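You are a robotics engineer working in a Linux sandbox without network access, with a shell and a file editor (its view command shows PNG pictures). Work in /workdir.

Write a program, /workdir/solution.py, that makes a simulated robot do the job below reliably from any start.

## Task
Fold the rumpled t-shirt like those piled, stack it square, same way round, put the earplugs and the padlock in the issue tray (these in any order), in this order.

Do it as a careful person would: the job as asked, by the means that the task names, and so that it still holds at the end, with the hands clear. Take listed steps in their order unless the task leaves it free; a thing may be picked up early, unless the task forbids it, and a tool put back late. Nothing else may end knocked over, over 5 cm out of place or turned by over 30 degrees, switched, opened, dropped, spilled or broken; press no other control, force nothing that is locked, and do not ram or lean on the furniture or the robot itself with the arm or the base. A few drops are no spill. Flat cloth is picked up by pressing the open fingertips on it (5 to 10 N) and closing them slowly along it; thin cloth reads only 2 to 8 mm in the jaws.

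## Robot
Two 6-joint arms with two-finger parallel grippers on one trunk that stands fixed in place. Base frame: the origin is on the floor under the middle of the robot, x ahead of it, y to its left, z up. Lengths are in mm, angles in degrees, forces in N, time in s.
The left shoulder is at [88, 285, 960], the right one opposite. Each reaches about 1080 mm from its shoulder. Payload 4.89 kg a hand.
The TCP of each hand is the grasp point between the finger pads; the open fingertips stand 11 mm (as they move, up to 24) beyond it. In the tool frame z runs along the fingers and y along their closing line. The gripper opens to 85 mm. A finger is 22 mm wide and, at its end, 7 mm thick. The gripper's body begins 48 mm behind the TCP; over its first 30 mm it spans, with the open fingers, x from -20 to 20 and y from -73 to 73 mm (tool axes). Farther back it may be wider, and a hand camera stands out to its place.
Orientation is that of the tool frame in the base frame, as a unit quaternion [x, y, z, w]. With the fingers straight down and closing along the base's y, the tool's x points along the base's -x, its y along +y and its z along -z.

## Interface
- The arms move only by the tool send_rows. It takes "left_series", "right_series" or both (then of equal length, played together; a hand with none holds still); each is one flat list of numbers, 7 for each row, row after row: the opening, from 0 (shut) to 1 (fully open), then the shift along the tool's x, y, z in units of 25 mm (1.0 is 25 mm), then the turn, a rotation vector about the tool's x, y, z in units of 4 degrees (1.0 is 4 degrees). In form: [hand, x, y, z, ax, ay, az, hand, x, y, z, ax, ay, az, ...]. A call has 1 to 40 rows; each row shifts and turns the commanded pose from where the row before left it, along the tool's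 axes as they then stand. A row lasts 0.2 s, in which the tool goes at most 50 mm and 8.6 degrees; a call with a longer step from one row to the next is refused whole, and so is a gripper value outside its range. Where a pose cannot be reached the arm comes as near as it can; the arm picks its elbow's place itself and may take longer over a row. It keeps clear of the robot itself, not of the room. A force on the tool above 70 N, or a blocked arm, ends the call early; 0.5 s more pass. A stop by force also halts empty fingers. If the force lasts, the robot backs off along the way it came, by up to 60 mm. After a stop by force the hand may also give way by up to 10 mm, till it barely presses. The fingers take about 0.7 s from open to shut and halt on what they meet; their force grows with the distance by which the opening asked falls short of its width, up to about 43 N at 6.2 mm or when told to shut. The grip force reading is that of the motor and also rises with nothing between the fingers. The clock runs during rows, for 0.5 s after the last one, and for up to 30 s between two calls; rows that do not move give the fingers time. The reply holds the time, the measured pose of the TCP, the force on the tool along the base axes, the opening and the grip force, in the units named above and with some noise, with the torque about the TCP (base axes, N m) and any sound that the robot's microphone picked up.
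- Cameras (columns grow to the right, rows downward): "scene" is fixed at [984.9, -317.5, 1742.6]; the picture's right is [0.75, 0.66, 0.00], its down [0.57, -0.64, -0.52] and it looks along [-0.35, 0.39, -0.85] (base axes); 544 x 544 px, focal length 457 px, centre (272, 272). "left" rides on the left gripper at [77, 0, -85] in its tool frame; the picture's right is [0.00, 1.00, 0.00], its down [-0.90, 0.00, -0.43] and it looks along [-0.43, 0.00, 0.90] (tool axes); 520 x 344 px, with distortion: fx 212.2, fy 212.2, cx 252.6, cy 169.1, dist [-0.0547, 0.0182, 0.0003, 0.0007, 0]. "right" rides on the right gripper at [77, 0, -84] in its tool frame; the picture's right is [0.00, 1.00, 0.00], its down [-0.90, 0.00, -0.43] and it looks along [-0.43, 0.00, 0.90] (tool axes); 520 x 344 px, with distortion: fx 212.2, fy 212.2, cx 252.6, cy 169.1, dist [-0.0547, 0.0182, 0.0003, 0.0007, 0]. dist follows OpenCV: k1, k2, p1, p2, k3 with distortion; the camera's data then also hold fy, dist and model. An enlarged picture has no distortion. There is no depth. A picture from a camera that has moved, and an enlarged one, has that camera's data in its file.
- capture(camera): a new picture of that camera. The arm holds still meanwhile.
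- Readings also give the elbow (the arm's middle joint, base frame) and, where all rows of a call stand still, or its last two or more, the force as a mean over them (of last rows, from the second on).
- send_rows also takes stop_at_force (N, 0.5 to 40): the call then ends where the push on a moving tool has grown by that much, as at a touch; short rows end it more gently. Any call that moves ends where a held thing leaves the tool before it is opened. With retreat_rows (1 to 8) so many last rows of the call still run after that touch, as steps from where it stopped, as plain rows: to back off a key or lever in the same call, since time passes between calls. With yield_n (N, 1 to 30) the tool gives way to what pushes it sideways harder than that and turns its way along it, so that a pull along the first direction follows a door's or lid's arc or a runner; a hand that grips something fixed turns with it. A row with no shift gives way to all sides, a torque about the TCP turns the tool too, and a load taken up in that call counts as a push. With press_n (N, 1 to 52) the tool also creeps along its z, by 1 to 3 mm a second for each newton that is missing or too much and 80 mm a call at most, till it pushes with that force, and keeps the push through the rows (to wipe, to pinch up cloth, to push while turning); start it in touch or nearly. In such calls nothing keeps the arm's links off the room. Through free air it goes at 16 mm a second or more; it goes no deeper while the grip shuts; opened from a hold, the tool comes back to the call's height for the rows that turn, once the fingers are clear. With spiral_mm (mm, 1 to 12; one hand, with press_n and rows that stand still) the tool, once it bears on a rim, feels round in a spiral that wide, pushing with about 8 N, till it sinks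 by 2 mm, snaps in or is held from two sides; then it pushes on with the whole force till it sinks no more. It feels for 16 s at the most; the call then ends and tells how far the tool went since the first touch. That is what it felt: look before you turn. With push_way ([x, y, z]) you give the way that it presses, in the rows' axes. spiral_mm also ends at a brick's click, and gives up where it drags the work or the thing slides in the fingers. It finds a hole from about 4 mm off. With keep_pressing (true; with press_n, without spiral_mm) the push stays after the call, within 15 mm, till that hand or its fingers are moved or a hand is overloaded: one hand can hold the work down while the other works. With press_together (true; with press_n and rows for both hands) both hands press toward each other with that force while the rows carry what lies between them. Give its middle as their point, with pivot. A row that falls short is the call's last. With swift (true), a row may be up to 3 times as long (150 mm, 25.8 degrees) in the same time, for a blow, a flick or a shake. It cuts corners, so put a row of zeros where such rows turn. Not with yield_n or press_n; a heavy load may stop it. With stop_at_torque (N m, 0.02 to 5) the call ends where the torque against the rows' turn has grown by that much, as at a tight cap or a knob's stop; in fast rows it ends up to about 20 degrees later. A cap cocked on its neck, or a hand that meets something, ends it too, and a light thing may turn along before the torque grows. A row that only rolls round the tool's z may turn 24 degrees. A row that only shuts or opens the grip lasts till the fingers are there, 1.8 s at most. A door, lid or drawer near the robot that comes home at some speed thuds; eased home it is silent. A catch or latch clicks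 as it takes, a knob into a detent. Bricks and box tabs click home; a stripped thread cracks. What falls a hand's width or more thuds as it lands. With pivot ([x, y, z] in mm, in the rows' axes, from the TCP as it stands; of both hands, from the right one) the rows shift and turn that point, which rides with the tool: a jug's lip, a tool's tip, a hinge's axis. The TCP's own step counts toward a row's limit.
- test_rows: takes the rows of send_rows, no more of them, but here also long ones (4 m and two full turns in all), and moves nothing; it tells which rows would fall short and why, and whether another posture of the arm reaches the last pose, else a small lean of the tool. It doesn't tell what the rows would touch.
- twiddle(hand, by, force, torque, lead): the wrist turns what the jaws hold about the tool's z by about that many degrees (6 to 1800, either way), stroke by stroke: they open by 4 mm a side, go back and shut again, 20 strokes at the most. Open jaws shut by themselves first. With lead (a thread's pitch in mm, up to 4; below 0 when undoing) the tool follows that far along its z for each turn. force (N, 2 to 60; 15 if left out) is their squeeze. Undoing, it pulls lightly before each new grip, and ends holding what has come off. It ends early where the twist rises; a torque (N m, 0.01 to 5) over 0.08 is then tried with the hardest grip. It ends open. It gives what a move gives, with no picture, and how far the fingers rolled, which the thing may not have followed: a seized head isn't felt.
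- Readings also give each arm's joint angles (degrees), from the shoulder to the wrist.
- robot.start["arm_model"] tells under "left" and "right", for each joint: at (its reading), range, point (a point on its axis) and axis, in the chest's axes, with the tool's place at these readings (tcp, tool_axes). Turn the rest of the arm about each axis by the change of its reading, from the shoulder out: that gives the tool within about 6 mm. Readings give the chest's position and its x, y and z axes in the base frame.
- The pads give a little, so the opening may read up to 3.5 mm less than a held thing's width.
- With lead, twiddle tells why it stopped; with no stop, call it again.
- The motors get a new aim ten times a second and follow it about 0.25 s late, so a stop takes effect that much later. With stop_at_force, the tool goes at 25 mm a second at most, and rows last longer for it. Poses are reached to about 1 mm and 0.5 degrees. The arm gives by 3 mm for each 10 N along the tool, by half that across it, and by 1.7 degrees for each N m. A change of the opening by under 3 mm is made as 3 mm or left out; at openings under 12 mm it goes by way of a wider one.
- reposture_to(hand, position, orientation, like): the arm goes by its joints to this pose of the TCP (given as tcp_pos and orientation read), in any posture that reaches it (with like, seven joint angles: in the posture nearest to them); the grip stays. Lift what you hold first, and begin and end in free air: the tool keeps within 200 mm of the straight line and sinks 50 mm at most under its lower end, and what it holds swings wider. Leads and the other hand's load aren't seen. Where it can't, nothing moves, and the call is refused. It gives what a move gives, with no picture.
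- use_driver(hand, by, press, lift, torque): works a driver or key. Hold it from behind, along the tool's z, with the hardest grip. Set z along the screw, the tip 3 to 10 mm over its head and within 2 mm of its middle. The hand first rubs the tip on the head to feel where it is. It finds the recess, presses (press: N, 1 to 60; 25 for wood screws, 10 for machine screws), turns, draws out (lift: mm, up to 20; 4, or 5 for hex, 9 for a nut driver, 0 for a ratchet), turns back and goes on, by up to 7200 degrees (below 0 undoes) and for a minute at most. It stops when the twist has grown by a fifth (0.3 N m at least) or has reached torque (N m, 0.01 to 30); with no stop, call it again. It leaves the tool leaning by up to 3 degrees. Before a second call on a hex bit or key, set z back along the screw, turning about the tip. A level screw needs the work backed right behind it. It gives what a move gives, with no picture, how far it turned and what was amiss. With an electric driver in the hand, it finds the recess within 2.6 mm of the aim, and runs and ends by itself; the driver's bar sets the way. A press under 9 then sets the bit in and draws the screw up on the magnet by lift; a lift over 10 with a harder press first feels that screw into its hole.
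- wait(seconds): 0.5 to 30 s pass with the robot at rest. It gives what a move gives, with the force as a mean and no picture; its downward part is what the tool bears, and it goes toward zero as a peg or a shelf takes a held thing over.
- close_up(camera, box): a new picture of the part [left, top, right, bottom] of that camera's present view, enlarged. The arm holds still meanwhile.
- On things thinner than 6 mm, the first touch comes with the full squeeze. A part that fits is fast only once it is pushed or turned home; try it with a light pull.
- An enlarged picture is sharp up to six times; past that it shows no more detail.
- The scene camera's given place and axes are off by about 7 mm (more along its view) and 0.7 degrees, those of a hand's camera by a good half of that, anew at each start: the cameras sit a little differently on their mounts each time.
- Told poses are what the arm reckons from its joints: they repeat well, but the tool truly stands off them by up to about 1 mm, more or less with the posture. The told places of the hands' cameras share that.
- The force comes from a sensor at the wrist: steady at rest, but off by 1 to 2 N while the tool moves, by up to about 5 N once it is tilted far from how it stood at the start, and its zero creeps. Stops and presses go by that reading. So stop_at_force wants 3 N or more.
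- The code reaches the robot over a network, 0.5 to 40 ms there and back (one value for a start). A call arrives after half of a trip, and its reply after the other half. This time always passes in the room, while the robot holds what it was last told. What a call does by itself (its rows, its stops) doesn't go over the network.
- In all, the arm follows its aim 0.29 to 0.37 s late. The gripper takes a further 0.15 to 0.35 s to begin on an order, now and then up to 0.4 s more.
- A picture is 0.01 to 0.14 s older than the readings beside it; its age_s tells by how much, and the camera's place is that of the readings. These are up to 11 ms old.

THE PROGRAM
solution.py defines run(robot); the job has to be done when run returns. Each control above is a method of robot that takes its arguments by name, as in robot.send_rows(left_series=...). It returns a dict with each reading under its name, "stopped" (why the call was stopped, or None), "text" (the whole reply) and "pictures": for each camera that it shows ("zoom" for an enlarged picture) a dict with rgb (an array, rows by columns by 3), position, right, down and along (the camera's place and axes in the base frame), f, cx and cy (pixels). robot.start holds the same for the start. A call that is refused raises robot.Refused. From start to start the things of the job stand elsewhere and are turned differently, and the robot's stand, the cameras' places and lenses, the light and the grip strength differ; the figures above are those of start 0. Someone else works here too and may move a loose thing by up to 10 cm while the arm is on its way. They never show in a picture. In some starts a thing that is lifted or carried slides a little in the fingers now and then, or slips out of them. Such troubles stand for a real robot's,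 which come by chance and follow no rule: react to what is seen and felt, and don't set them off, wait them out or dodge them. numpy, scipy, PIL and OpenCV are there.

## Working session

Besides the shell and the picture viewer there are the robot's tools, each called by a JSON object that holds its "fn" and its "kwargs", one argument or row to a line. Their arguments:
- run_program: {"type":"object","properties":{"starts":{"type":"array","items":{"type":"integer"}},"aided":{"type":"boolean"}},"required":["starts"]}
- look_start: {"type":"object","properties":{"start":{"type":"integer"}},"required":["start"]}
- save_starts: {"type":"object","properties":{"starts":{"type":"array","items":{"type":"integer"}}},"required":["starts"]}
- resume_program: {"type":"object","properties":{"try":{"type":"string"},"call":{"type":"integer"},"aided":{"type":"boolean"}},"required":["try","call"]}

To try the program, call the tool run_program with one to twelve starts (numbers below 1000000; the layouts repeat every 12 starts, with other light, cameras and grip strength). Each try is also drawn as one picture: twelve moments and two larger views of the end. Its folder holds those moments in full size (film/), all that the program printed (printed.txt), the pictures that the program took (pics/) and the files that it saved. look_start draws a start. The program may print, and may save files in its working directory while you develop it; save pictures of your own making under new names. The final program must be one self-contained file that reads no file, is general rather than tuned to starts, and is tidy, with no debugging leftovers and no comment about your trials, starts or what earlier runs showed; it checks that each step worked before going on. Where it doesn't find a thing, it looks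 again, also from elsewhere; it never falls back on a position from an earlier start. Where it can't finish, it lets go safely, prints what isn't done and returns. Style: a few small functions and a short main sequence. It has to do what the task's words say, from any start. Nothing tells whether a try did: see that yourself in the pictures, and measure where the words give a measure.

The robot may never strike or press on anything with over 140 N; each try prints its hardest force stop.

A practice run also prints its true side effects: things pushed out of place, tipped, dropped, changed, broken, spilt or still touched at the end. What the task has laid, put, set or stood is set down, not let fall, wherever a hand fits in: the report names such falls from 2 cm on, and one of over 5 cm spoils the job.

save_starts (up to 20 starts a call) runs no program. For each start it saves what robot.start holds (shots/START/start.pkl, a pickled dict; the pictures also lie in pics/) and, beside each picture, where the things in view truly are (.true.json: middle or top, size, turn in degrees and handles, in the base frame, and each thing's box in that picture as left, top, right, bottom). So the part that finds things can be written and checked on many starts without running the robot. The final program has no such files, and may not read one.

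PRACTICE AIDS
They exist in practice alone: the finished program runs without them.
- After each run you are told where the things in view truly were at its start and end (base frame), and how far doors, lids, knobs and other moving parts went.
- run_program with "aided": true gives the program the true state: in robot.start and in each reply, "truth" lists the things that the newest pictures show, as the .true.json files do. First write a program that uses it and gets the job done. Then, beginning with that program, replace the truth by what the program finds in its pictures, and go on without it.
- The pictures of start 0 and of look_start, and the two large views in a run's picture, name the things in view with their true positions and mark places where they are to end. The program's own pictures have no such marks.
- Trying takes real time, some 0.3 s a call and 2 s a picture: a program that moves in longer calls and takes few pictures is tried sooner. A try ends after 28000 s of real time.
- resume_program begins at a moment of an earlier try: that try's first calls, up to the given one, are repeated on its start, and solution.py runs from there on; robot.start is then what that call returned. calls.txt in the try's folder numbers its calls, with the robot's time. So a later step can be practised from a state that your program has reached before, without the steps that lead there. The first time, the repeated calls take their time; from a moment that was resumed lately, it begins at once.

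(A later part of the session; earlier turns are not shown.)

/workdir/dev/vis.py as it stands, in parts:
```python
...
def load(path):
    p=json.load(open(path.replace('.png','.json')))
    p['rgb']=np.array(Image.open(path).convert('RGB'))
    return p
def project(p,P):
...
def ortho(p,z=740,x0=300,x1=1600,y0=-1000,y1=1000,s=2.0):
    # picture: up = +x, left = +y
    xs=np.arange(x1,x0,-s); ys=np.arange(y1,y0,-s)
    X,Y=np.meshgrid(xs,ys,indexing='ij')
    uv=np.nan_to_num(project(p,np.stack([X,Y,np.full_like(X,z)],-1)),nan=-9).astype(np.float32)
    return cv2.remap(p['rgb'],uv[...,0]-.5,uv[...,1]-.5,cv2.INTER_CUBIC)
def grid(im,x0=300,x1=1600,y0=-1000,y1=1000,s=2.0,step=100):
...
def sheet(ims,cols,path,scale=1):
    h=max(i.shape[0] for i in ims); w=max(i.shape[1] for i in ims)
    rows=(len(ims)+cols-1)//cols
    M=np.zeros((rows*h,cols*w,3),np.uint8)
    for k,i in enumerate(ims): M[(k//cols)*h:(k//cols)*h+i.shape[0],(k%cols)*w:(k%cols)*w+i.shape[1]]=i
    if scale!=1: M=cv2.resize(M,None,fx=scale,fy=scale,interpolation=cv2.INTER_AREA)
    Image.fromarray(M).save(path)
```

View /workdir/pics/t.png

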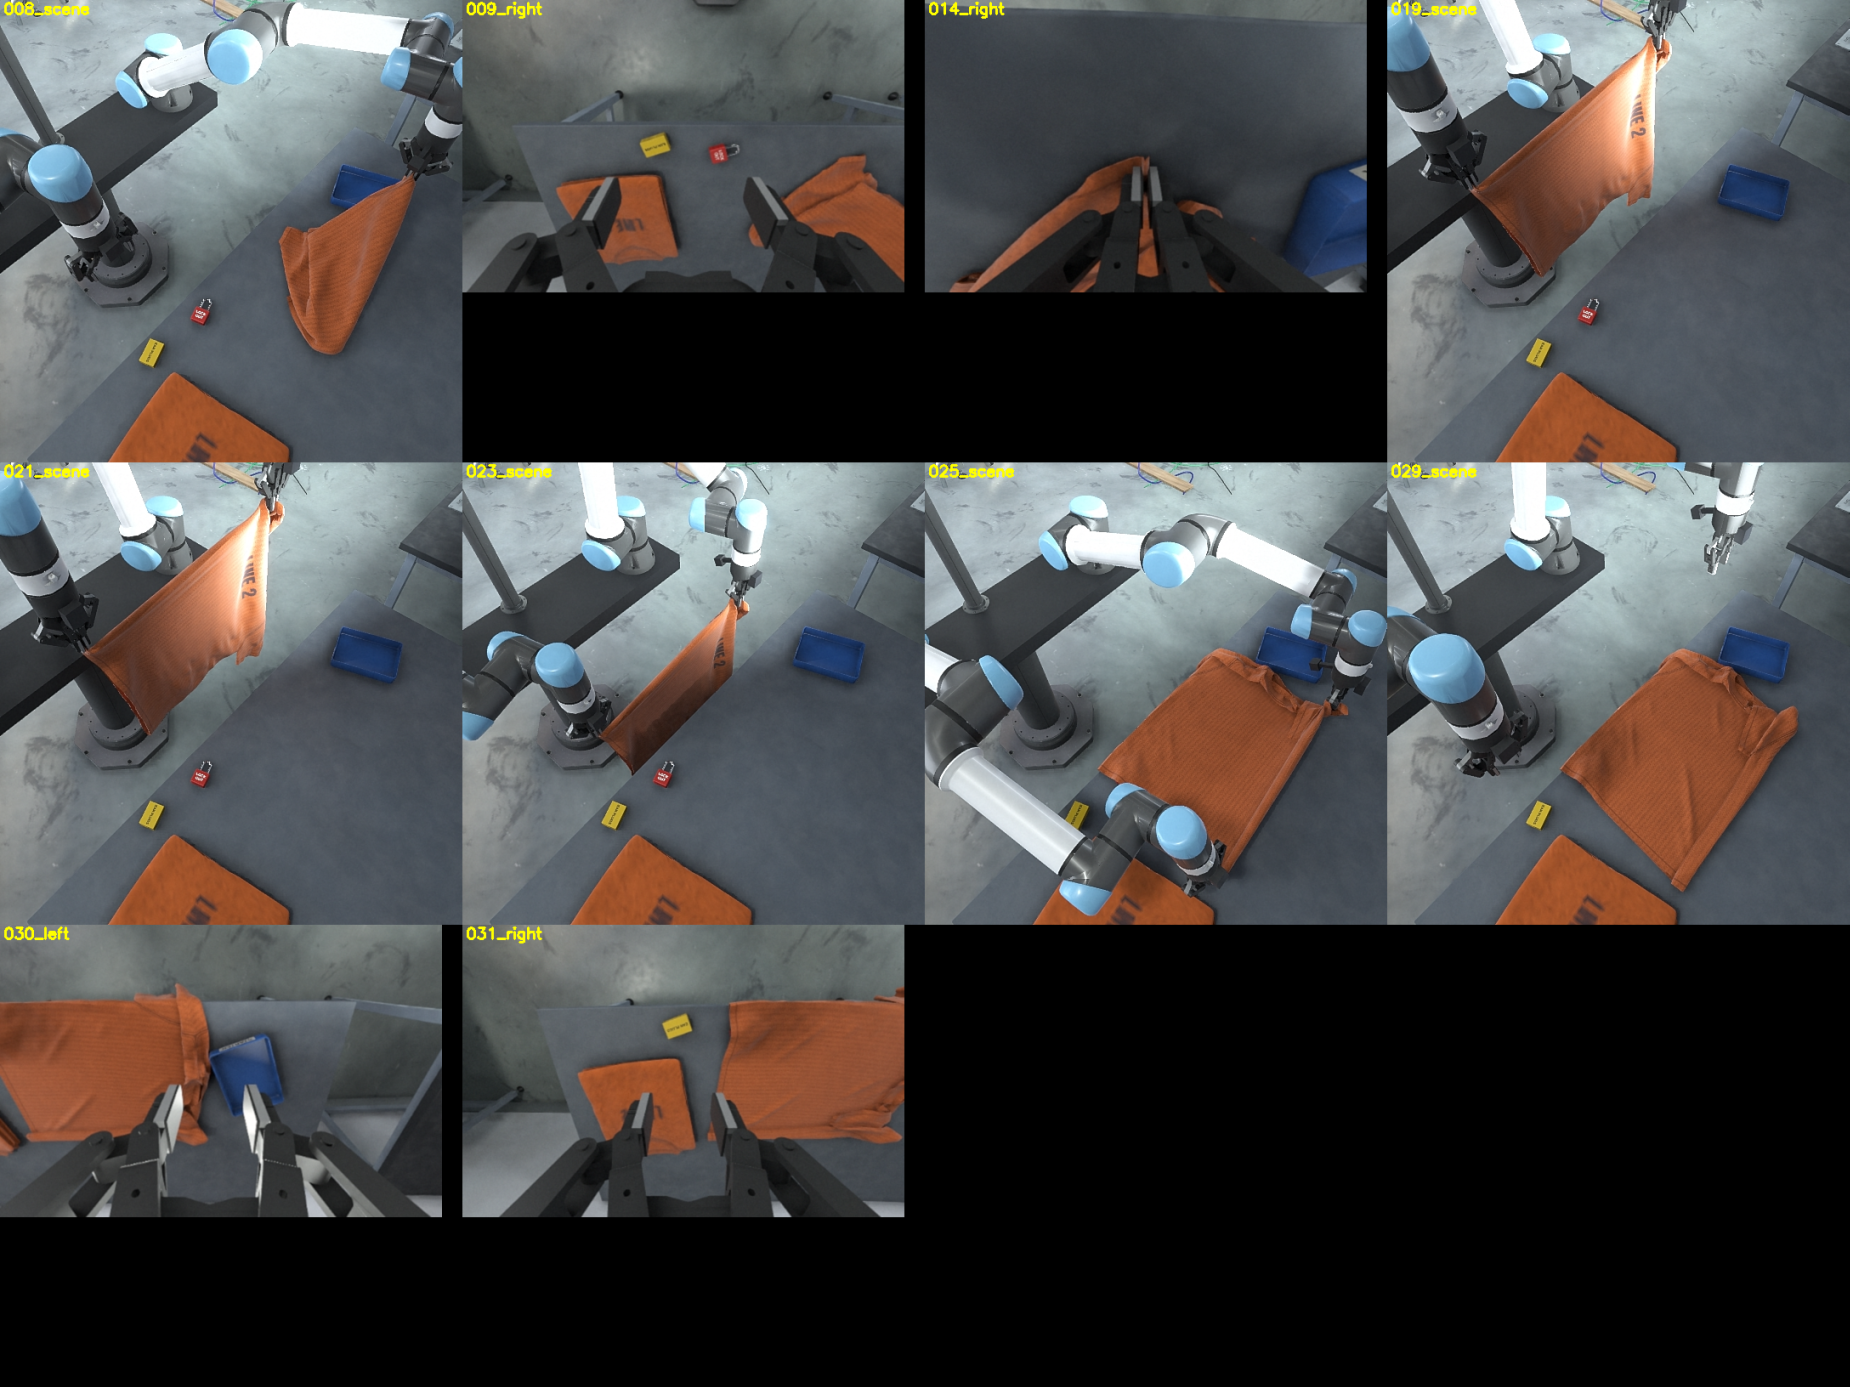

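```bash
cd /workdir; grep -h -E "^(touch|shut|stopped: stopped in row [0-9]+ .*held)" runs/004_start[57]/printed.txt | cut -c1-200; python3 -c "
import sys; sys.path.insert(0,'dev')
from vis import *
kw=dict(x0=500,x1=1150,y0=-300,y1=650,s=1)
ims=[]
for r in ('004_start0','004_start5'):
  for n in ('029_scene','030_left'):
    p=load(f'runs/{r}/pics/{n}.png')
    ims.append(grid(ortho(p,z=745,**kw),step=100,**kw))
sheet(ims,2,'pics/t.png')"
```

```text
touch t 6.1 | l [793.7, 392.2, 765.2] err [0. 0. 0.] F [-0.6, -0.2, 2.4] w 47.7 g 0.5 | r [560.0, -200.1, 1050.1] err [0. 0. 0.] F [-0.1, 0.7, -0.2] w 85.1 g 0.1
shut t 14.8 | l [792.5, 391.9, 768.4] err [0. 0. 0.] F [-0.3, -1.1, 6.1] w 6.4 g 12.6 | r [559.9, -200.2, 1050.1] err [0. 0. 0.] F [0.3, 0.5, -0.7] w 85.1 g 0.0
touch t 22.8 | l [773.0, 512.9, 1017.3] err [0. 0. 0.] F [0.2, -0.7, -0.6] w 5.1 g 7.9 | r [579.0, 316.4, 764.9] err [0. 0. 0.] F [-0.1, 0.5, 0.7] w 38.7 g 0.1
shut t 30.8 | l [772.9, 512.8, 1017.4] err [0. 0. 0.] F [0.1, -0.7, -0.4] w 5.1 g 8.5 | r [579.4, 315.9, 766.1] err [0. 0. 0.] F [0.4, -1.3, 5.5] w 4.5 g 13.1
touch t 5.3 | l [739.1, 350.8, 763.8] err [0. 0. 0.] F [-0.5, 0.3, 2.1] w 47.2 g 0.3 | r [559.9, -199.5, 1049.9] err [0. 0. 0.] F [0.2, 0.4, 0.2] w 85.2 g 0.0
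shut t 14.3 | l [739.6, 350.0, 766.2] err [0. 0. 0.] F [0.1, -1.2, 6.8] w 6.0 g 9.0 | r [559.8, -199.5, 1049.9] err [0. 0. 0.] F [0.3, 0.4, -0.2] w 85.2 g 0.1
touch t 22.0 | l [718.9, 470.1, 1016.5] err [0. 0. 0.] F [0.0, -1.1, -1.1] w 6.0 g 8.1 | r [676.1, 303.0, 772.4] err [0. 0. 0.] F [-0.2, 0.8, 2.5] w 38.4 g 0.0
shut t 30.6 | l [718.8, 470.0, 1016.6] err [0. 0. 0.] F [0.1, -0.7, -1.5] w 6.0 g 8.4 | r [677.7, 303.7, 770.3] err [0. 0. 0.] F [-0.5, -0.7, 5.8] w 4.0 g 15.3
stopped: stopped in row 15 (left hand): the held thing left the tool; the commanded pose is now the measured oneTraceback (most recent call last):
  File "<string>", line 8, in <module>
    p=load(f'runs/{r}/pics/{n}.png')
  File "/workdir/dev/vis.py", line 4, in load
    p=json.load(open(path.replace('.png','.json')))
                ~~~~^^^^^^^^^^^^^^^^^^^^^^^^^^^^^^
FileNotFoundError: [Errno 2] No such file or directory: 'runs/004_start5/pics/029_scene.json'
```

View /workdir/pics/t.png

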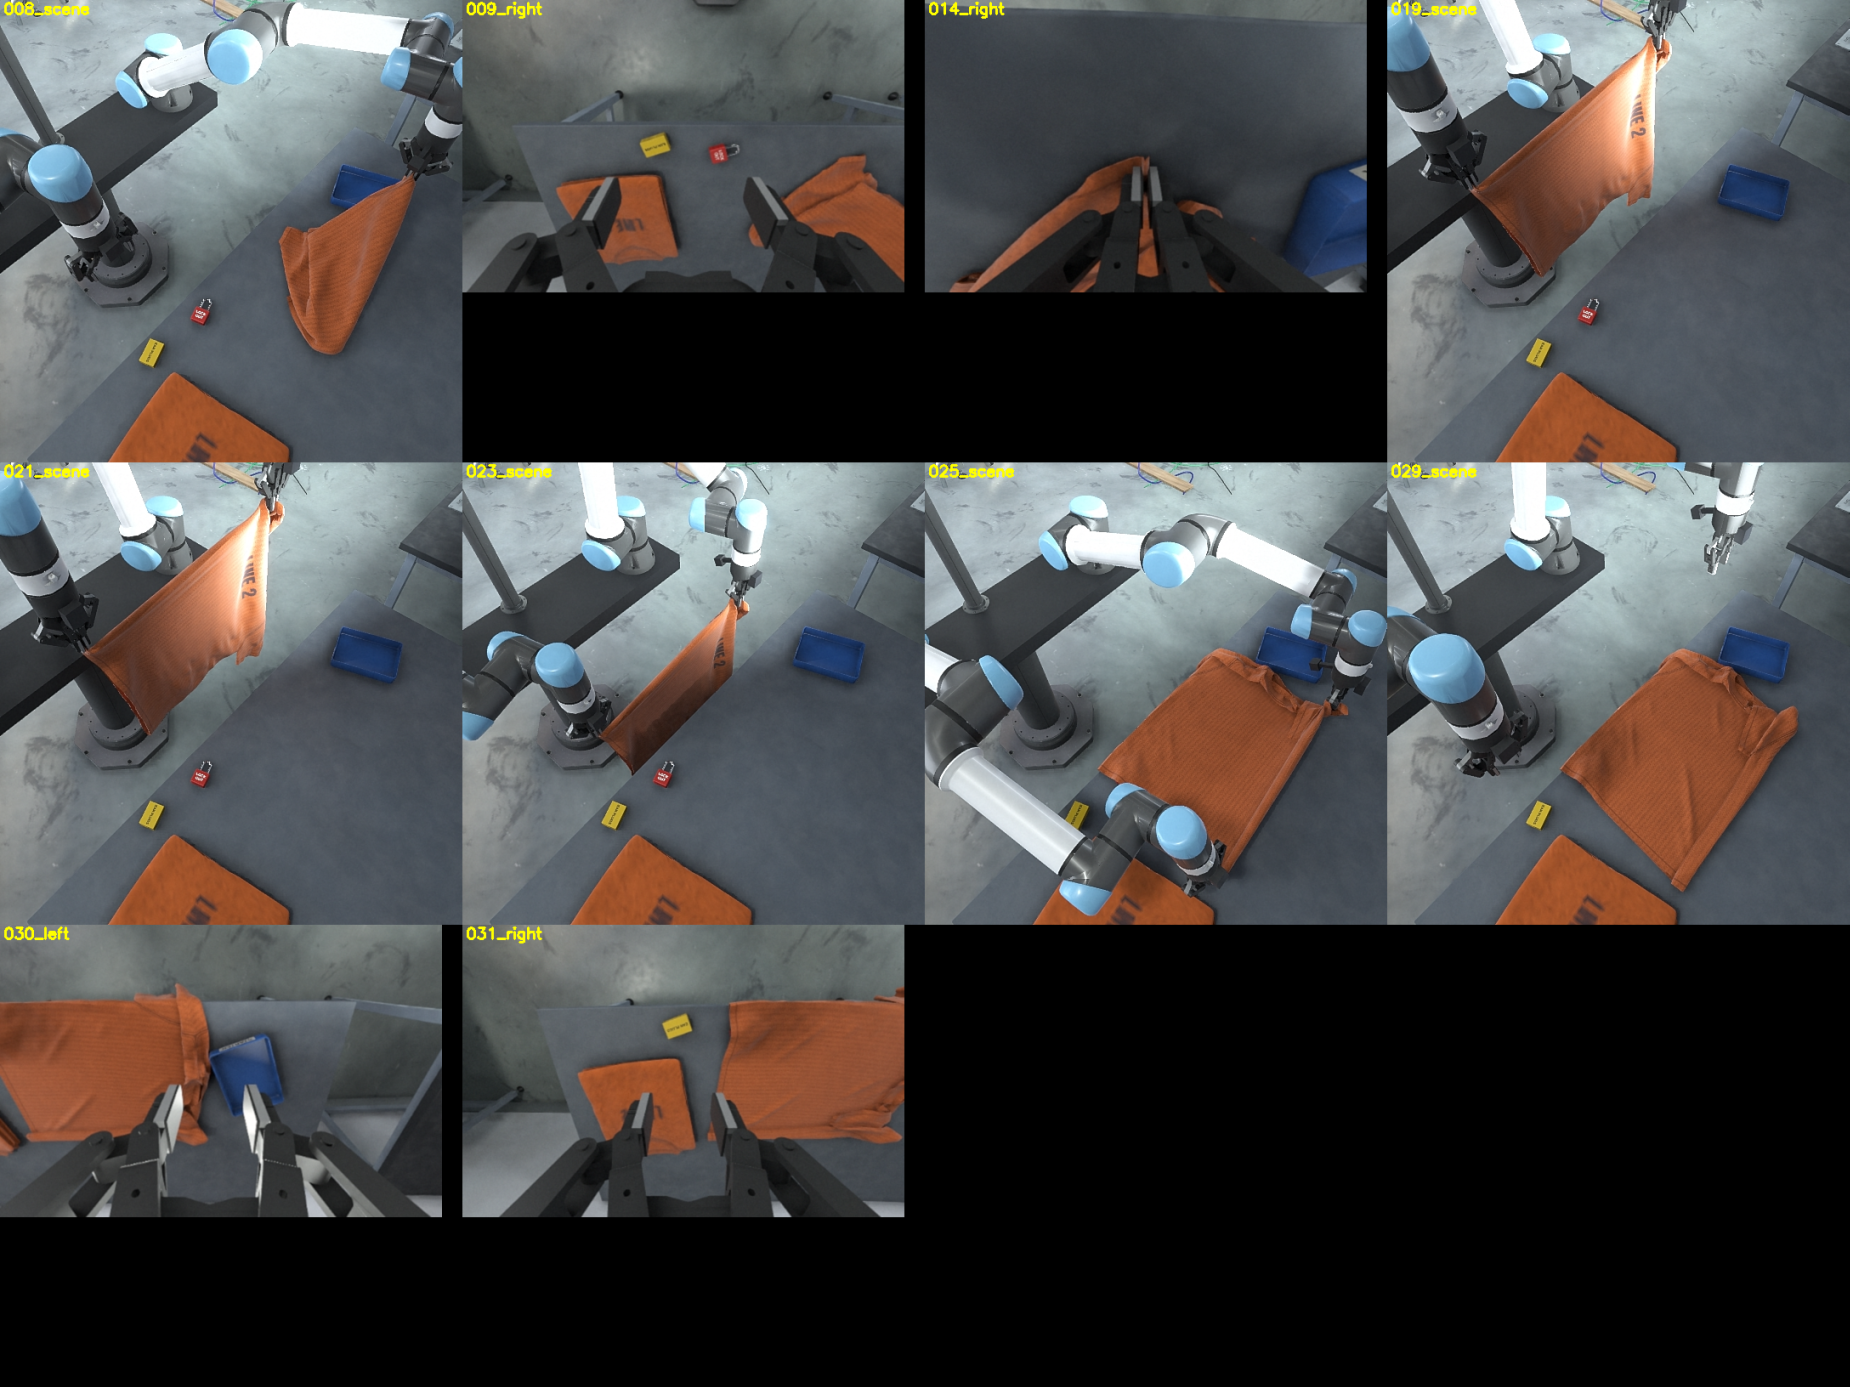

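```bash
cd /workdir; python3 -c "
import sys,glob; sys.path.insert(0,'dev')
from vis import *
kw=dict(x0=500,x1=1150,y0=-300,y1=650,s=1.2)
ims=[]
for r in ('004_start0','004_start5'):
  for n in ('scene','left'):
    p=load(sorted(glob.glob(f'runs/{r}/pics/*{n}.png'))[-1])
    ims.append(grid(ortho(p,z=745,**kw),step=100,**kw))
sheet(ims,2,'pics/t.png')"
```

```text
(no output)
```

View /workdir/pics/t.png

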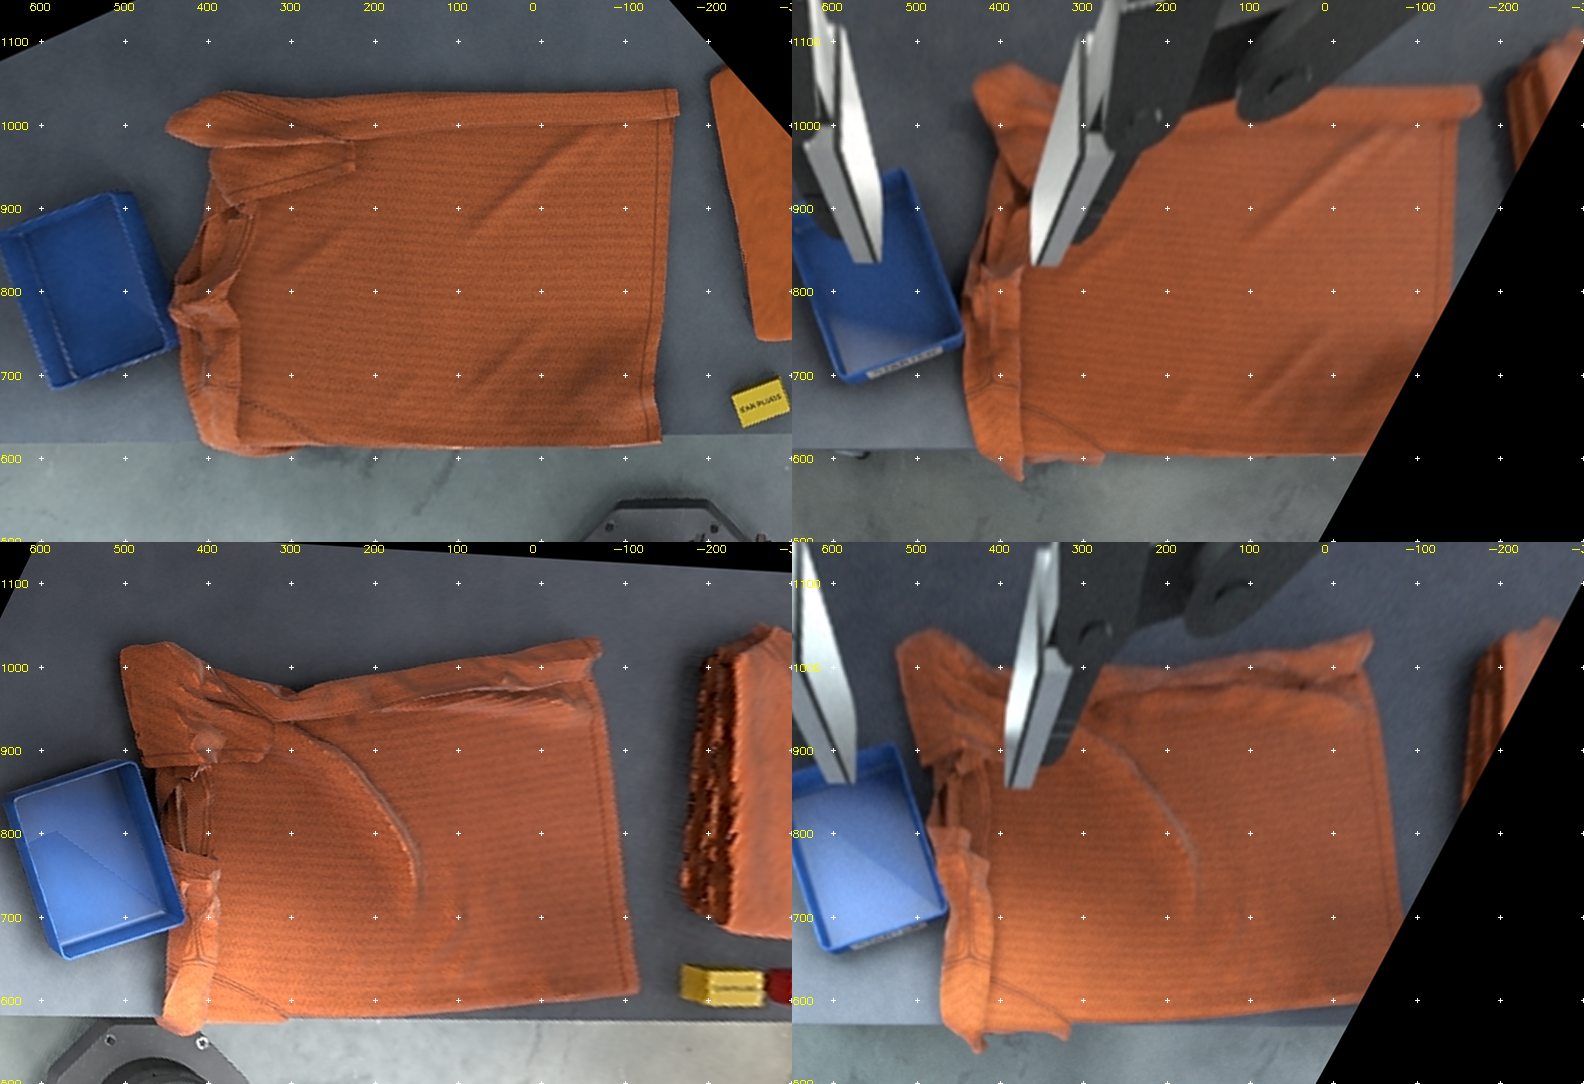

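```bash
cd /workdir; cat > dev/col.py <<'EOF'
import sys; sys.path.insert(0,'dev')
from vis import *
for i in range(12):
    d=pickle.load(open(f'shots/{i}/start.pkl','rb'))
    out=[]
    for c in ('scene','left','right'):
        p=d['pictures'][c]; im=p['rgb'].astype(float)
        T={t['name']:t for t in json.load(open(f'shots/{i}/pics/000_{c}.true.json'))['things'] if 'centre' in t}
        def at(P):
            u,v=project(p,P)
            if not(3<u<im.shape[1]-3 and 3<v<im.shape[0]-3): return None
            return np.median(im[int(v)-2:int(v)+3,int(u)-2:int(u)+3].reshape(-1,3),0).astype(int).tolist()
        s=np.array(T['rumpled orange t-shirt']['centre'])
        out.append(f"{c[0]}: sh {at(s+[-40,30,10])} tb {at(s+[-130,-130,-19])}"+''.join(f" {n[:3]} {at(np.array(T[n]['centre'])+[12,0,10])}" for n in ('earplugs','padlock') if n in T and c=='right'))
    print(i,' | '.join(out))
EOF
python3 dev/col.py
```

```text
0 s: sh [159, 86, 53] tb [79, 87, 95] | l: sh [58, 58, 57] tb [89, 93, 98] | r: sh [152, 83, 51] tb [75, 80, 86] ear [188, 161, 44] pad [158, 58, 53]
1 s: sh [179, 105, 70] tb [101, 115, 127] | l: sh [202, 114, 73] tb [113, 125, 138] | r: sh [156, 89, 56] tb [89, 97, 104] ear [181, 162, 43] pad [148, 77, 77]
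2 s: sh [194, 118, 90] tb [112, 124, 146] | l: sh [244, 143, 97] tb [136, 153, 181] | r: sh [208, 120, 84] tb [108, 119, 140] ear [254, 237, 84] pad [186, 109, 122]
3 s: sh [183, 112, 78] tb [70, 78, 84] | l: sh [170, 90, 51] tb [61, 64, 68] | r: sh [192, 111, 71] tb [73, 82, 87] ear [189, 167, 46] pad [195, 136, 135]
4 s: sh [175, 98, 66] tb [75, 85, 99] | l: sh [163, 89, 57] tb [70, 76, 88] | r: sh [170, 94, 64] tb [70, 78, 90] ear [194, 170, 54] pad [101, 78, 88]
5 s: sh [205, 116, 82] tb [97, 101, 108] | l: sh [177, 98, 63] tb [84, 91, 102] | r: sh [166, 90, 58] tb [80, 86, 95] ear [189, 162, 49] pad [82, 79, 89]
6 s: sh [153, 84, 54] tb [86, 88, 90] | l: sh [150, 76, 44] tb [90, 91, 93] | r: sh [165, 88, 53] tb [95, 101, 106] ear [216, 184, 53] pad [145, 74, 74]
7 s: sh [147, 82, 54] tb [67, 75, 85] | l: sh [181, 97, 62] tb [86, 92, 103] | r: sh [158, 88, 58] tb [70, 78, 90] ear [188, 167, 53] pad [161, 68, 71]
8 s: sh [168, 93, 63] tb [78, 77, 76] | l: sh [164, 83, 46] tb [71, 74, 76] | r: sh [156, 83, 50] tb [68, 73, 79] ear [197, 169, 47] pad [179, 78, 75]
9 s: sh [169, 96, 64] tb [90, 97, 101] | l: sh [187, 101, 61] tb [99, 106, 113] | r: sh [150, 84, 53] tb [68, 77, 82] ear [177, 157, 38] pad [100, 79, 81]
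10 s: sh [161, 95, 69] tb [91, 97, 103] | l: sh [153, 78, 44] tb [83, 86, 88] | r: sh [142, 71, 41] tb [73, 75, 77] ear [167, 136, 31] pad [40, 38, 37]
11 s: sh [168, 101, 73] tb [54, 59, 62] | l: sh [199, 115, 71] tb [59, 67, 75] | r: sh [190, 101, 60] tb [58, 61, 66] ear [158, 133, 32] pad [232, 132, 126]
```

```bash
cd /workdir; ls; ls dev runs; cat dev/lib0.py; cat dev/e1.py; cat dev/vis.py; cat dev/show.py
```

```text
dev
pics
runs
shots
solution.py
start0
dev:
col.py
e1.py
lib0.py
show.py
vis.py

runs:
002_start8
003_start8
004_start0
004_start5
004_start7
import numpy as np, cv2, pickle
from scipy.spatial.transform import Rotation as Rot, Slerp
HANDS=('left','right')
DOWN=Rot.from_quat([0,1,0,0])
def Rz(a): return Rot.from_euler('z',a,degrees=True)
def aim(yaw=0,tilt=0,toward=0):
    """fingers down, turned by yaw, then leaned so that the tips point toward the heading"""
    t=np.radians(toward)
    return Rot.from_rotvec(np.radians(tilt)*np.array([np.sin(t),-np.cos(t),0]))*Rz(yaw)*DOWN
def stretch(h,p,R):
    """shoulder to wrist distance; 817 at most"""
    side=1 if h=='left' else -1
    d=R.apply([0,0,1]); W=np.asarray(p,float)-242*d-[60,420*side,960]
    q=np.arctan2(W[1],W[0])+side*np.arcsin(134/np.hypot(W[0],W[1]))
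    n=np.array([-np.sin(q),np.cos(q),0]); a=np.cross(d,n); a/=np.linalg.norm(a)
    w=W-100*a
    return np.linalg.norm(w-(w@n)*n)
class Bot:
    def __init__(s,robot):
        s.r=robot; s.last=robot.start; s.truth=robot.start.get('truth')
        s.grip={h:(1.0 if s.last[h+'_gripper_width']>80 else 0.0 if s.last[h+'_gripper_force']>10 else s.last[h+'_gripper_width']/85) for h in HANDS}
        s.sync()
    def sync(s):
        s.p={h:np.array(s.last[h+'_tcp_pos'],float) for h in HANDS}
        s.R={h:Rot.from_quat(s.last[h+'_orientation']) for h in HANDS}
    def note(s,rep):
        if 'left_tcp_pos' in rep: s.last=rep
        if rep.get('truth'): s.truth=rep['truth']
        return rep
    def play(s,paths,**kw):
        """paths: hand -> list of (pos,R,grip), one per row"""
        n=len(next(iter(paths.values())))
        for a in range(0,n,40):
            args={}
            for h,path in paths.items():
                rows=[]
                for p,R,g in path[a:a+40]:
                    rows+=[float(g),*(s.R[h].inv().apply(p-s.p[h])/25),*((s.R[h].inv()*R).as_rotvec(degrees=True)/4)]
                    s.p[h],s.R[h],s.grip[h]=np.array(p,float),R,g
                args[h+'_series']=[float(v) for v in rows]
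            rep=s.note(s.r.send_rows(**args,**kw))
            if rep['stopped']:
                print('stopped:',rep['stopped']); s.sync(); return rep
            if 'press_n' in kw: s.sync()
            elif max(np.linalg.norm(s.p[h]-s.last[h+'_tcp_pos']) for h in paths)>12:
                print('short:',[l for l in rep['text'].split('\n') if not l.startswith(('left_','right_','chest'))]); s.sync(); return rep
        return rep
    def go(s,step=45,turn=8,n=1,**kw):
        """left=[(pos,R,grip),...] waypoints, same count per hand; None keeps"""
        ways={h:kw.pop(h) for h in HANDS if h in kw}
        ways={h:(w if isinstance(w,list) else [w]) for h,w in ways.items()}
        cur={h:(s.p[h],s.R[h],s.grip[h]) for h in ways}
        paths={h:[] for h in ways}
        for k in range(len(next(iter(ways.values())))):
            nxt={}
            for h in ways:
                w=tuple(ways[h][k])+(None,None)
                nxt[h]=(cur[h][0] if w[0] is None else np.array(w[0],float),cur[h][1] if w[1] is None else w[1],cur[h][2] if w[2] is None else w[2])
            m=int(np.ceil(max([n]+[max(np.linalg.norm(nxt[h][0]-cur[h][0])/step,np.degrees((cur[h][1].inv()*nxt[h][1]).magnitude())/turn) for h in ways])))
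            for h in ways:
                rv=(cur[h][1].inv()*nxt[h][1]).as_rotvec()
                for i in range(1,m+1):
                    t=i/m
                    paths[h].append((cur[h][0]*(1-t)+nxt[h][0]*t,cur[h][1]*Rot.from_rotvec(rv*t),cur[h][2]*(1-t)+nxt[h][2]*t))
            cur=nxt
        return s.play(paths,**kw)
    def show(s,tag=''):
        L=s.last
        print(tag,'t',L['time'],*[f"| {h[0]} {L[h+'_tcp_pos']} err {np.round(np.array(L[h+'_tcp_pos'])-s.p[h],0)} F {L[h+'_contact_force']} w {L[h+'_gripper_width']} g {L[h+'_gripper_force']}" for h in HANDS])
    def cap(s,c): return s.note(s.r.capture(camera=c))['pictures'][c]
    def zoom(s,c,box): return s.note(s.r.close_up(camera=c,box=[float(b) for b in box]))['pictures']['zoom']
    def shirt(s):
        return [t for t in s.truth if 'rumpled' in t['name']][0]
    def pinch(s,h,xy,R,wide=0.5,force=7,rows=8,z=740):
        s.go(**{h:[([*xy,z+90],R,wide),([*xy,z+36],R,wide)]})
        s.go(**{h:([*xy,z+5],R,wide)},step=5,stop_at_force=4); s.show('touch')
        p=s.p[h].copy()
        s.play({h:[(p+[0,0,.3*(i+1)],R,max(0,wide*(1-(i+1)/rows))) for i in range(rows+2)]},press_n=force); s.show('shut')
    def lean(s,h,p,yaw=0,least=0):
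        side=1 if h=='left' else -1
        head=np.degrees(np.arctan2(p[1]-420*side,p[0]-60))
        for t in range(least,75,3):
            R=aim(yaw,t,head)
            if stretch(h,p,R)<805: return R
        print('out of reach',h,p); return R
def rigid(A,B):
    A,B=np.array(A)[:,:2],np.array(B)[:,:2]
    a=(A-A.mean(0))@[1,1j]; b=(B-B.mean(0))@[1,1j]
    r=(b*a.conj()).sum(); r/=abs(r)
    def f(p):
        q=((np.array(p)-A.mean(0))@[1,1j])*r
        return np.array([q.real,q.imag])+B.mean(0)
    return f,np.degrees(np.angle(r))
OWN8=[[628.0, 205.0, 743.0], [730.0, 20.0, 755.0], [690.0, 140.0, 741.0], [698.0, 311.0, 741.0]]
CENT={0:(859,139),1:(867,0),2:(821,0),3:(771,103),4:(777,-17),5:(726,194),6:(846,115),7:(792,136),8:(728,80),9:(886,98),10:(855,205),11:(774,-9)}
EDGE={0:622,1:668,2:632,3:585,4:570,5:575,6:625,7:622,8:575,9:675,10:660,11:578}
def which(b): return min(CENT,key=lambda k:np.hypot(*(np.array(CENT[k])-b.shirt()['centre'][:2])))
import time
def run(robot):
    b=Bot(robot); t0=time.time(); print(time.strftime('%H:%M:%S'))
    k=which(b); xe=EDGE[k]
    T,ang=rigid(OWN8,b.shirt()['own_corners'])
    g=T([700,300]) if k in (7,10) else T([805,275])
    b.go(right=([560,-200,1050],aim()))
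    b.pinch('left',g,b.lean('left',[*g,830],ang+(0 if k in (7,10) else 90)),wide=.55)
    p=b.p['left']
    b.go(left=[(p+[0,0,120],),([p[0]-20,p[1]+120,1020],)],step=35); b.show()
    b.cap('scene'); b.cap('right'); print(b.shirt())
    H=np.array(b.shirt()['own_corners'][0])[:2]
    d=Rz(ang).apply([20,-14,0])[:2]
    b.pinch('right',H+d,b.lean('right',[*(H+d),830],ang+0),wide=.45)
    b.cap('right')
    yc=CENT[k][1]
    b.go(right=(b.p['right']+[0,0,100],),step=35)
    b.go(left=([xe-50,yc+250,1300],aim(0,20,0)),right=([xe-50,yc-250,1300],aim(0,20,0)),step=35); b.show()
    b.go(left=([xe-150,yc+290,1200],aim(0,0,0)),right=([xe-150,yc-290,1200],aim(0,0,0)),step=35); b.show()
    b.cap('scene'); print(b.shirt())
    b.go(left=(b.p['left']+[0,100,0],),right=(b.p['right']-[0,100,0],),step=5,stop_at_force=3); b.show('stretched')
    b.cap('scene'); print(b.shirt())
    yl,yr=b.p['left'][1]-5,b.p['right'][1]+5
    b.go(left=([xe-100,yl,900],),right=([xe-100,yr,900],),step=35)
    b.cap('scene')
    L=[xe+380,yl,830]; R=[xe+380,yr,830]
    b.go(left=[([xe,yl,830],),(L,b.lean('left',L))],right=[([xe,yr,830],),(R,b.lean('right',R))],step=30); b.show()
    b.cap('scene'); print(b.shirt())
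    b.go(left=(None,None,.5),right=(None,None,.5))
    b.go(left=([650,450,1100],aim()),right=([650,-250,1100],aim()))
    b.cap('scene'); b.cap('left'); b.cap('right'); print(b.shirt())
    print(time.time()-t0)
import numpy as np, cv2, json, pickle
from PIL import Image
def load(path):
    p=json.load(open(path.replace('.png','.json')))
    p['rgb']=np.array(Image.open(path).convert('RGB'))
    return p
def project(p,P):
    P=np.asarray(P,float)-np.asarray(p['position'])
    z=P@np.asarray(p['along']); z=np.where(z>1,z,np.nan)
    x=P@np.asarray(p['right'])/z; y=P@np.asarray(p['down'])/z
    if p.get('dist') is not None:
        k1,k2,p1,p2,k3=p['dist']; r2=x*x+y*y
        r2=np.where(r2<3.5,r2,np.nan)
        k=1+k1*r2+k2*r2*r2+k3*r2**3
        x,y=x*k+2*p1*x*y+p2*(r2+2*x*x), y*k+p1*(r2+2*y*y)+2*p2*x*y
    return np.stack([p['cx']+p['f']*x,p['cy']+p.get('fy',p['f'])*y],-1)
def ortho(p,z=740,x0=300,x1=1600,y0=-1000,y1=1000,s=2.0):
    # picture: up = +x, left = +y
    xs=np.arange(x1,x0,-s); ys=np.arange(y1,y0,-s)
    X,Y=np.meshgrid(xs,ys,indexing='ij')
    uv=np.nan_to_num(project(p,np.stack([X,Y,np.full_like(X,z)],-1)),nan=-9).astype(np.float32)
    return cv2.remap(p['rgb'],uv[...,0]-.5,uv[...,1]-.5,cv2.INTER_CUBIC)
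def grid(im,x0=300,x1=1600,y0=-1000,y1=1000,s=2.0,step=100):
    im=np.ascontiguousarray(im)
    for x in range(int(np.ceil(x0/step))*step,int(x1),step):
        r=int((x1-x)/s); 
        cv2.putText(im,str(x),(0,r+4),0,.35,(255,255,0),1)
        for y in range(int(np.ceil(y0/step))*step,int(y1),step):
            cv2.drawMarker(im,(int((y1-y)/s),r),(255,255,255),cv2.MARKER_CROSS,5,1)
    for y in range(int(np.ceil(y0/step))*step,int(y1),step):
        cv2.putText(im,str(y),(int((y1-y)/s)-12,10),0,.35,(255,255,0),1)
    return im
def sheet(ims,cols,path,scale=1):
    h=max(i.shape[0] for i in ims); w=max(i.shape[1] for i in ims)
    rows=(len(ims)+cols-1)//cols
    M=np.zeros((rows*h,cols*w,3),np.uint8)
    for k,i in enumerate(ims): M[(k//cols)*h:(k//cols)*h+i.shape[0],(k%cols)*w:(k%cols)*w+i.shape[1]]=i
    if scale!=1: M=cv2.resize(M,None,fx=scale,fy=scale,interpolation=cv2.INTER_AREA)
    Image.fromarray(M).save(path)
import sys,glob,os; sys.path.insert(0,'/workdir/dev')
from vis import *
# usage: show.py [run prefix] [first] [last] [cols] [scale]
a=sys.argv[1:]
runs=sorted(glob.glob('/workdir/runs/*'),key=lambda p:int(os.path.basename(p).split('_')[0]))
run=runs[-1] if not a or a[0]=='-' else glob.glob('/workdir/runs/'+a[0]+'*')[0]
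lo=int(a[1]) if len(a)>1 else 1; hi=int(a[2]) if len(a)>2 else 99999
cols=int(a[3]) if len(a)>3 else 3; sc=float(a[4]) if len(a)>4 else 1
ims=[]
for f in sorted(glob.glob(run+'/pics/*png')):
    b=os.path.basename(f); k=int(b.split('_')[0])
    if lo<=k<=hi and (len(a)<6 or any(w in b for w in a[5].split(','))):
        im=np.array(Image.open(f).convert('RGB')); cv2.putText(im,b[:-4],(4,16),0,.6,(255,255,0),2); ims.append(im)
print(run,len(ims))
sheet(ims,cols,'/workdir/pics/t.png',sc)
```

View /workdir/start0/pics/000_scene.png

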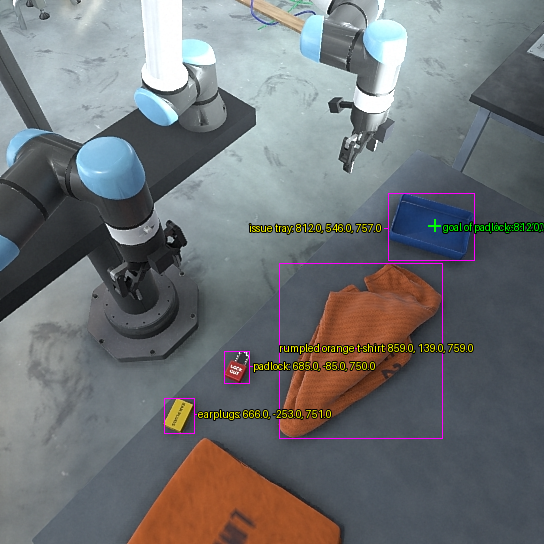

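```bash
cd /workdir; python3 -c "
import json
d=json.load(open('shots/0/pics/000_scene.true.json')) if True else 0
print(json.dumps(d,indent=None))
"; ls shots/0/pics; ls runs/004_start0/pics; python3 dev/show.py 004_start0 1 99 3 0.75 scene
```

```text
{"time_s": 0.0, "things": [{"name": "rumpled orange t-shirt", "centre": [859.0, 139.0, 759.0], "corners": [[944.0, 380.0, 748.0], [797.0, 382.0, 749.0], [842.0, -127.0, 754.0], [895.0, -108.0, 762.0]], "top_z": 804.0, "own_corners": [[758.0, 264.0, 743.0], [861.0, 79.0, 755.0], [821.0, 199.0, 741.0], [827.0, 369.0, 741.0]], "lies_open": 0.26, "neck": [894.0, 227.0, 742.0], "box": [279, 263, 442, 438]}, {"name": "earplugs", "centre": [666.0, -253.0, 751.0], "size": [60.0, 40.0, 22.0], "yaw": -71.0, "tilt": 0, "foot_top_z": [740.0, 762.0], "box": [164, 398, 194, 433]}, {"name": "issue tray", "top": [812.0, 546.0, 744.0], "size": [144.0, 194.0], "yaw": -70.0}, {"name": "padlock", "centre": [685.0, -85.0, 750.0], "size": [40.0, 74.0, 20.0], "yaw": 17.0, "tilt": 0, "foot_top_z": [740.0, 760.0], "box": [224, 351, 249, 383]}, {"name": "issue tray", "centre": [812.0, 546.0, 757.0], "size": [150.0, 200.0, 35.0], "yaw": -70.0, "tilt": 0, "foot_top_z": [740.0, 775.0], "box": [388, 193, 474, 260]}]}
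000_left.json
000_left.png
000_left.true.json
000_right.json
000_right.png
000_right.true.json
000_scene.json
000_scene.png
000_scene.true.json
000_left.json
000_left.png
000_right.json
000_right.png
000_scene.json
000_scene.png
008_scene.json
008_scene.png
009_right.json
009_right.png
014_right.json
014_right.png
019_scene.json
019_scene.png
021_scene.json
021_scene.png
023_scene.json
023_scene.png
025_scene.json
025_scene.png
029_scene.json
029_scene.png
030_left.json
030_left.png
031_right.json
031_right.png
/workdir/runs/004_start0 6
```

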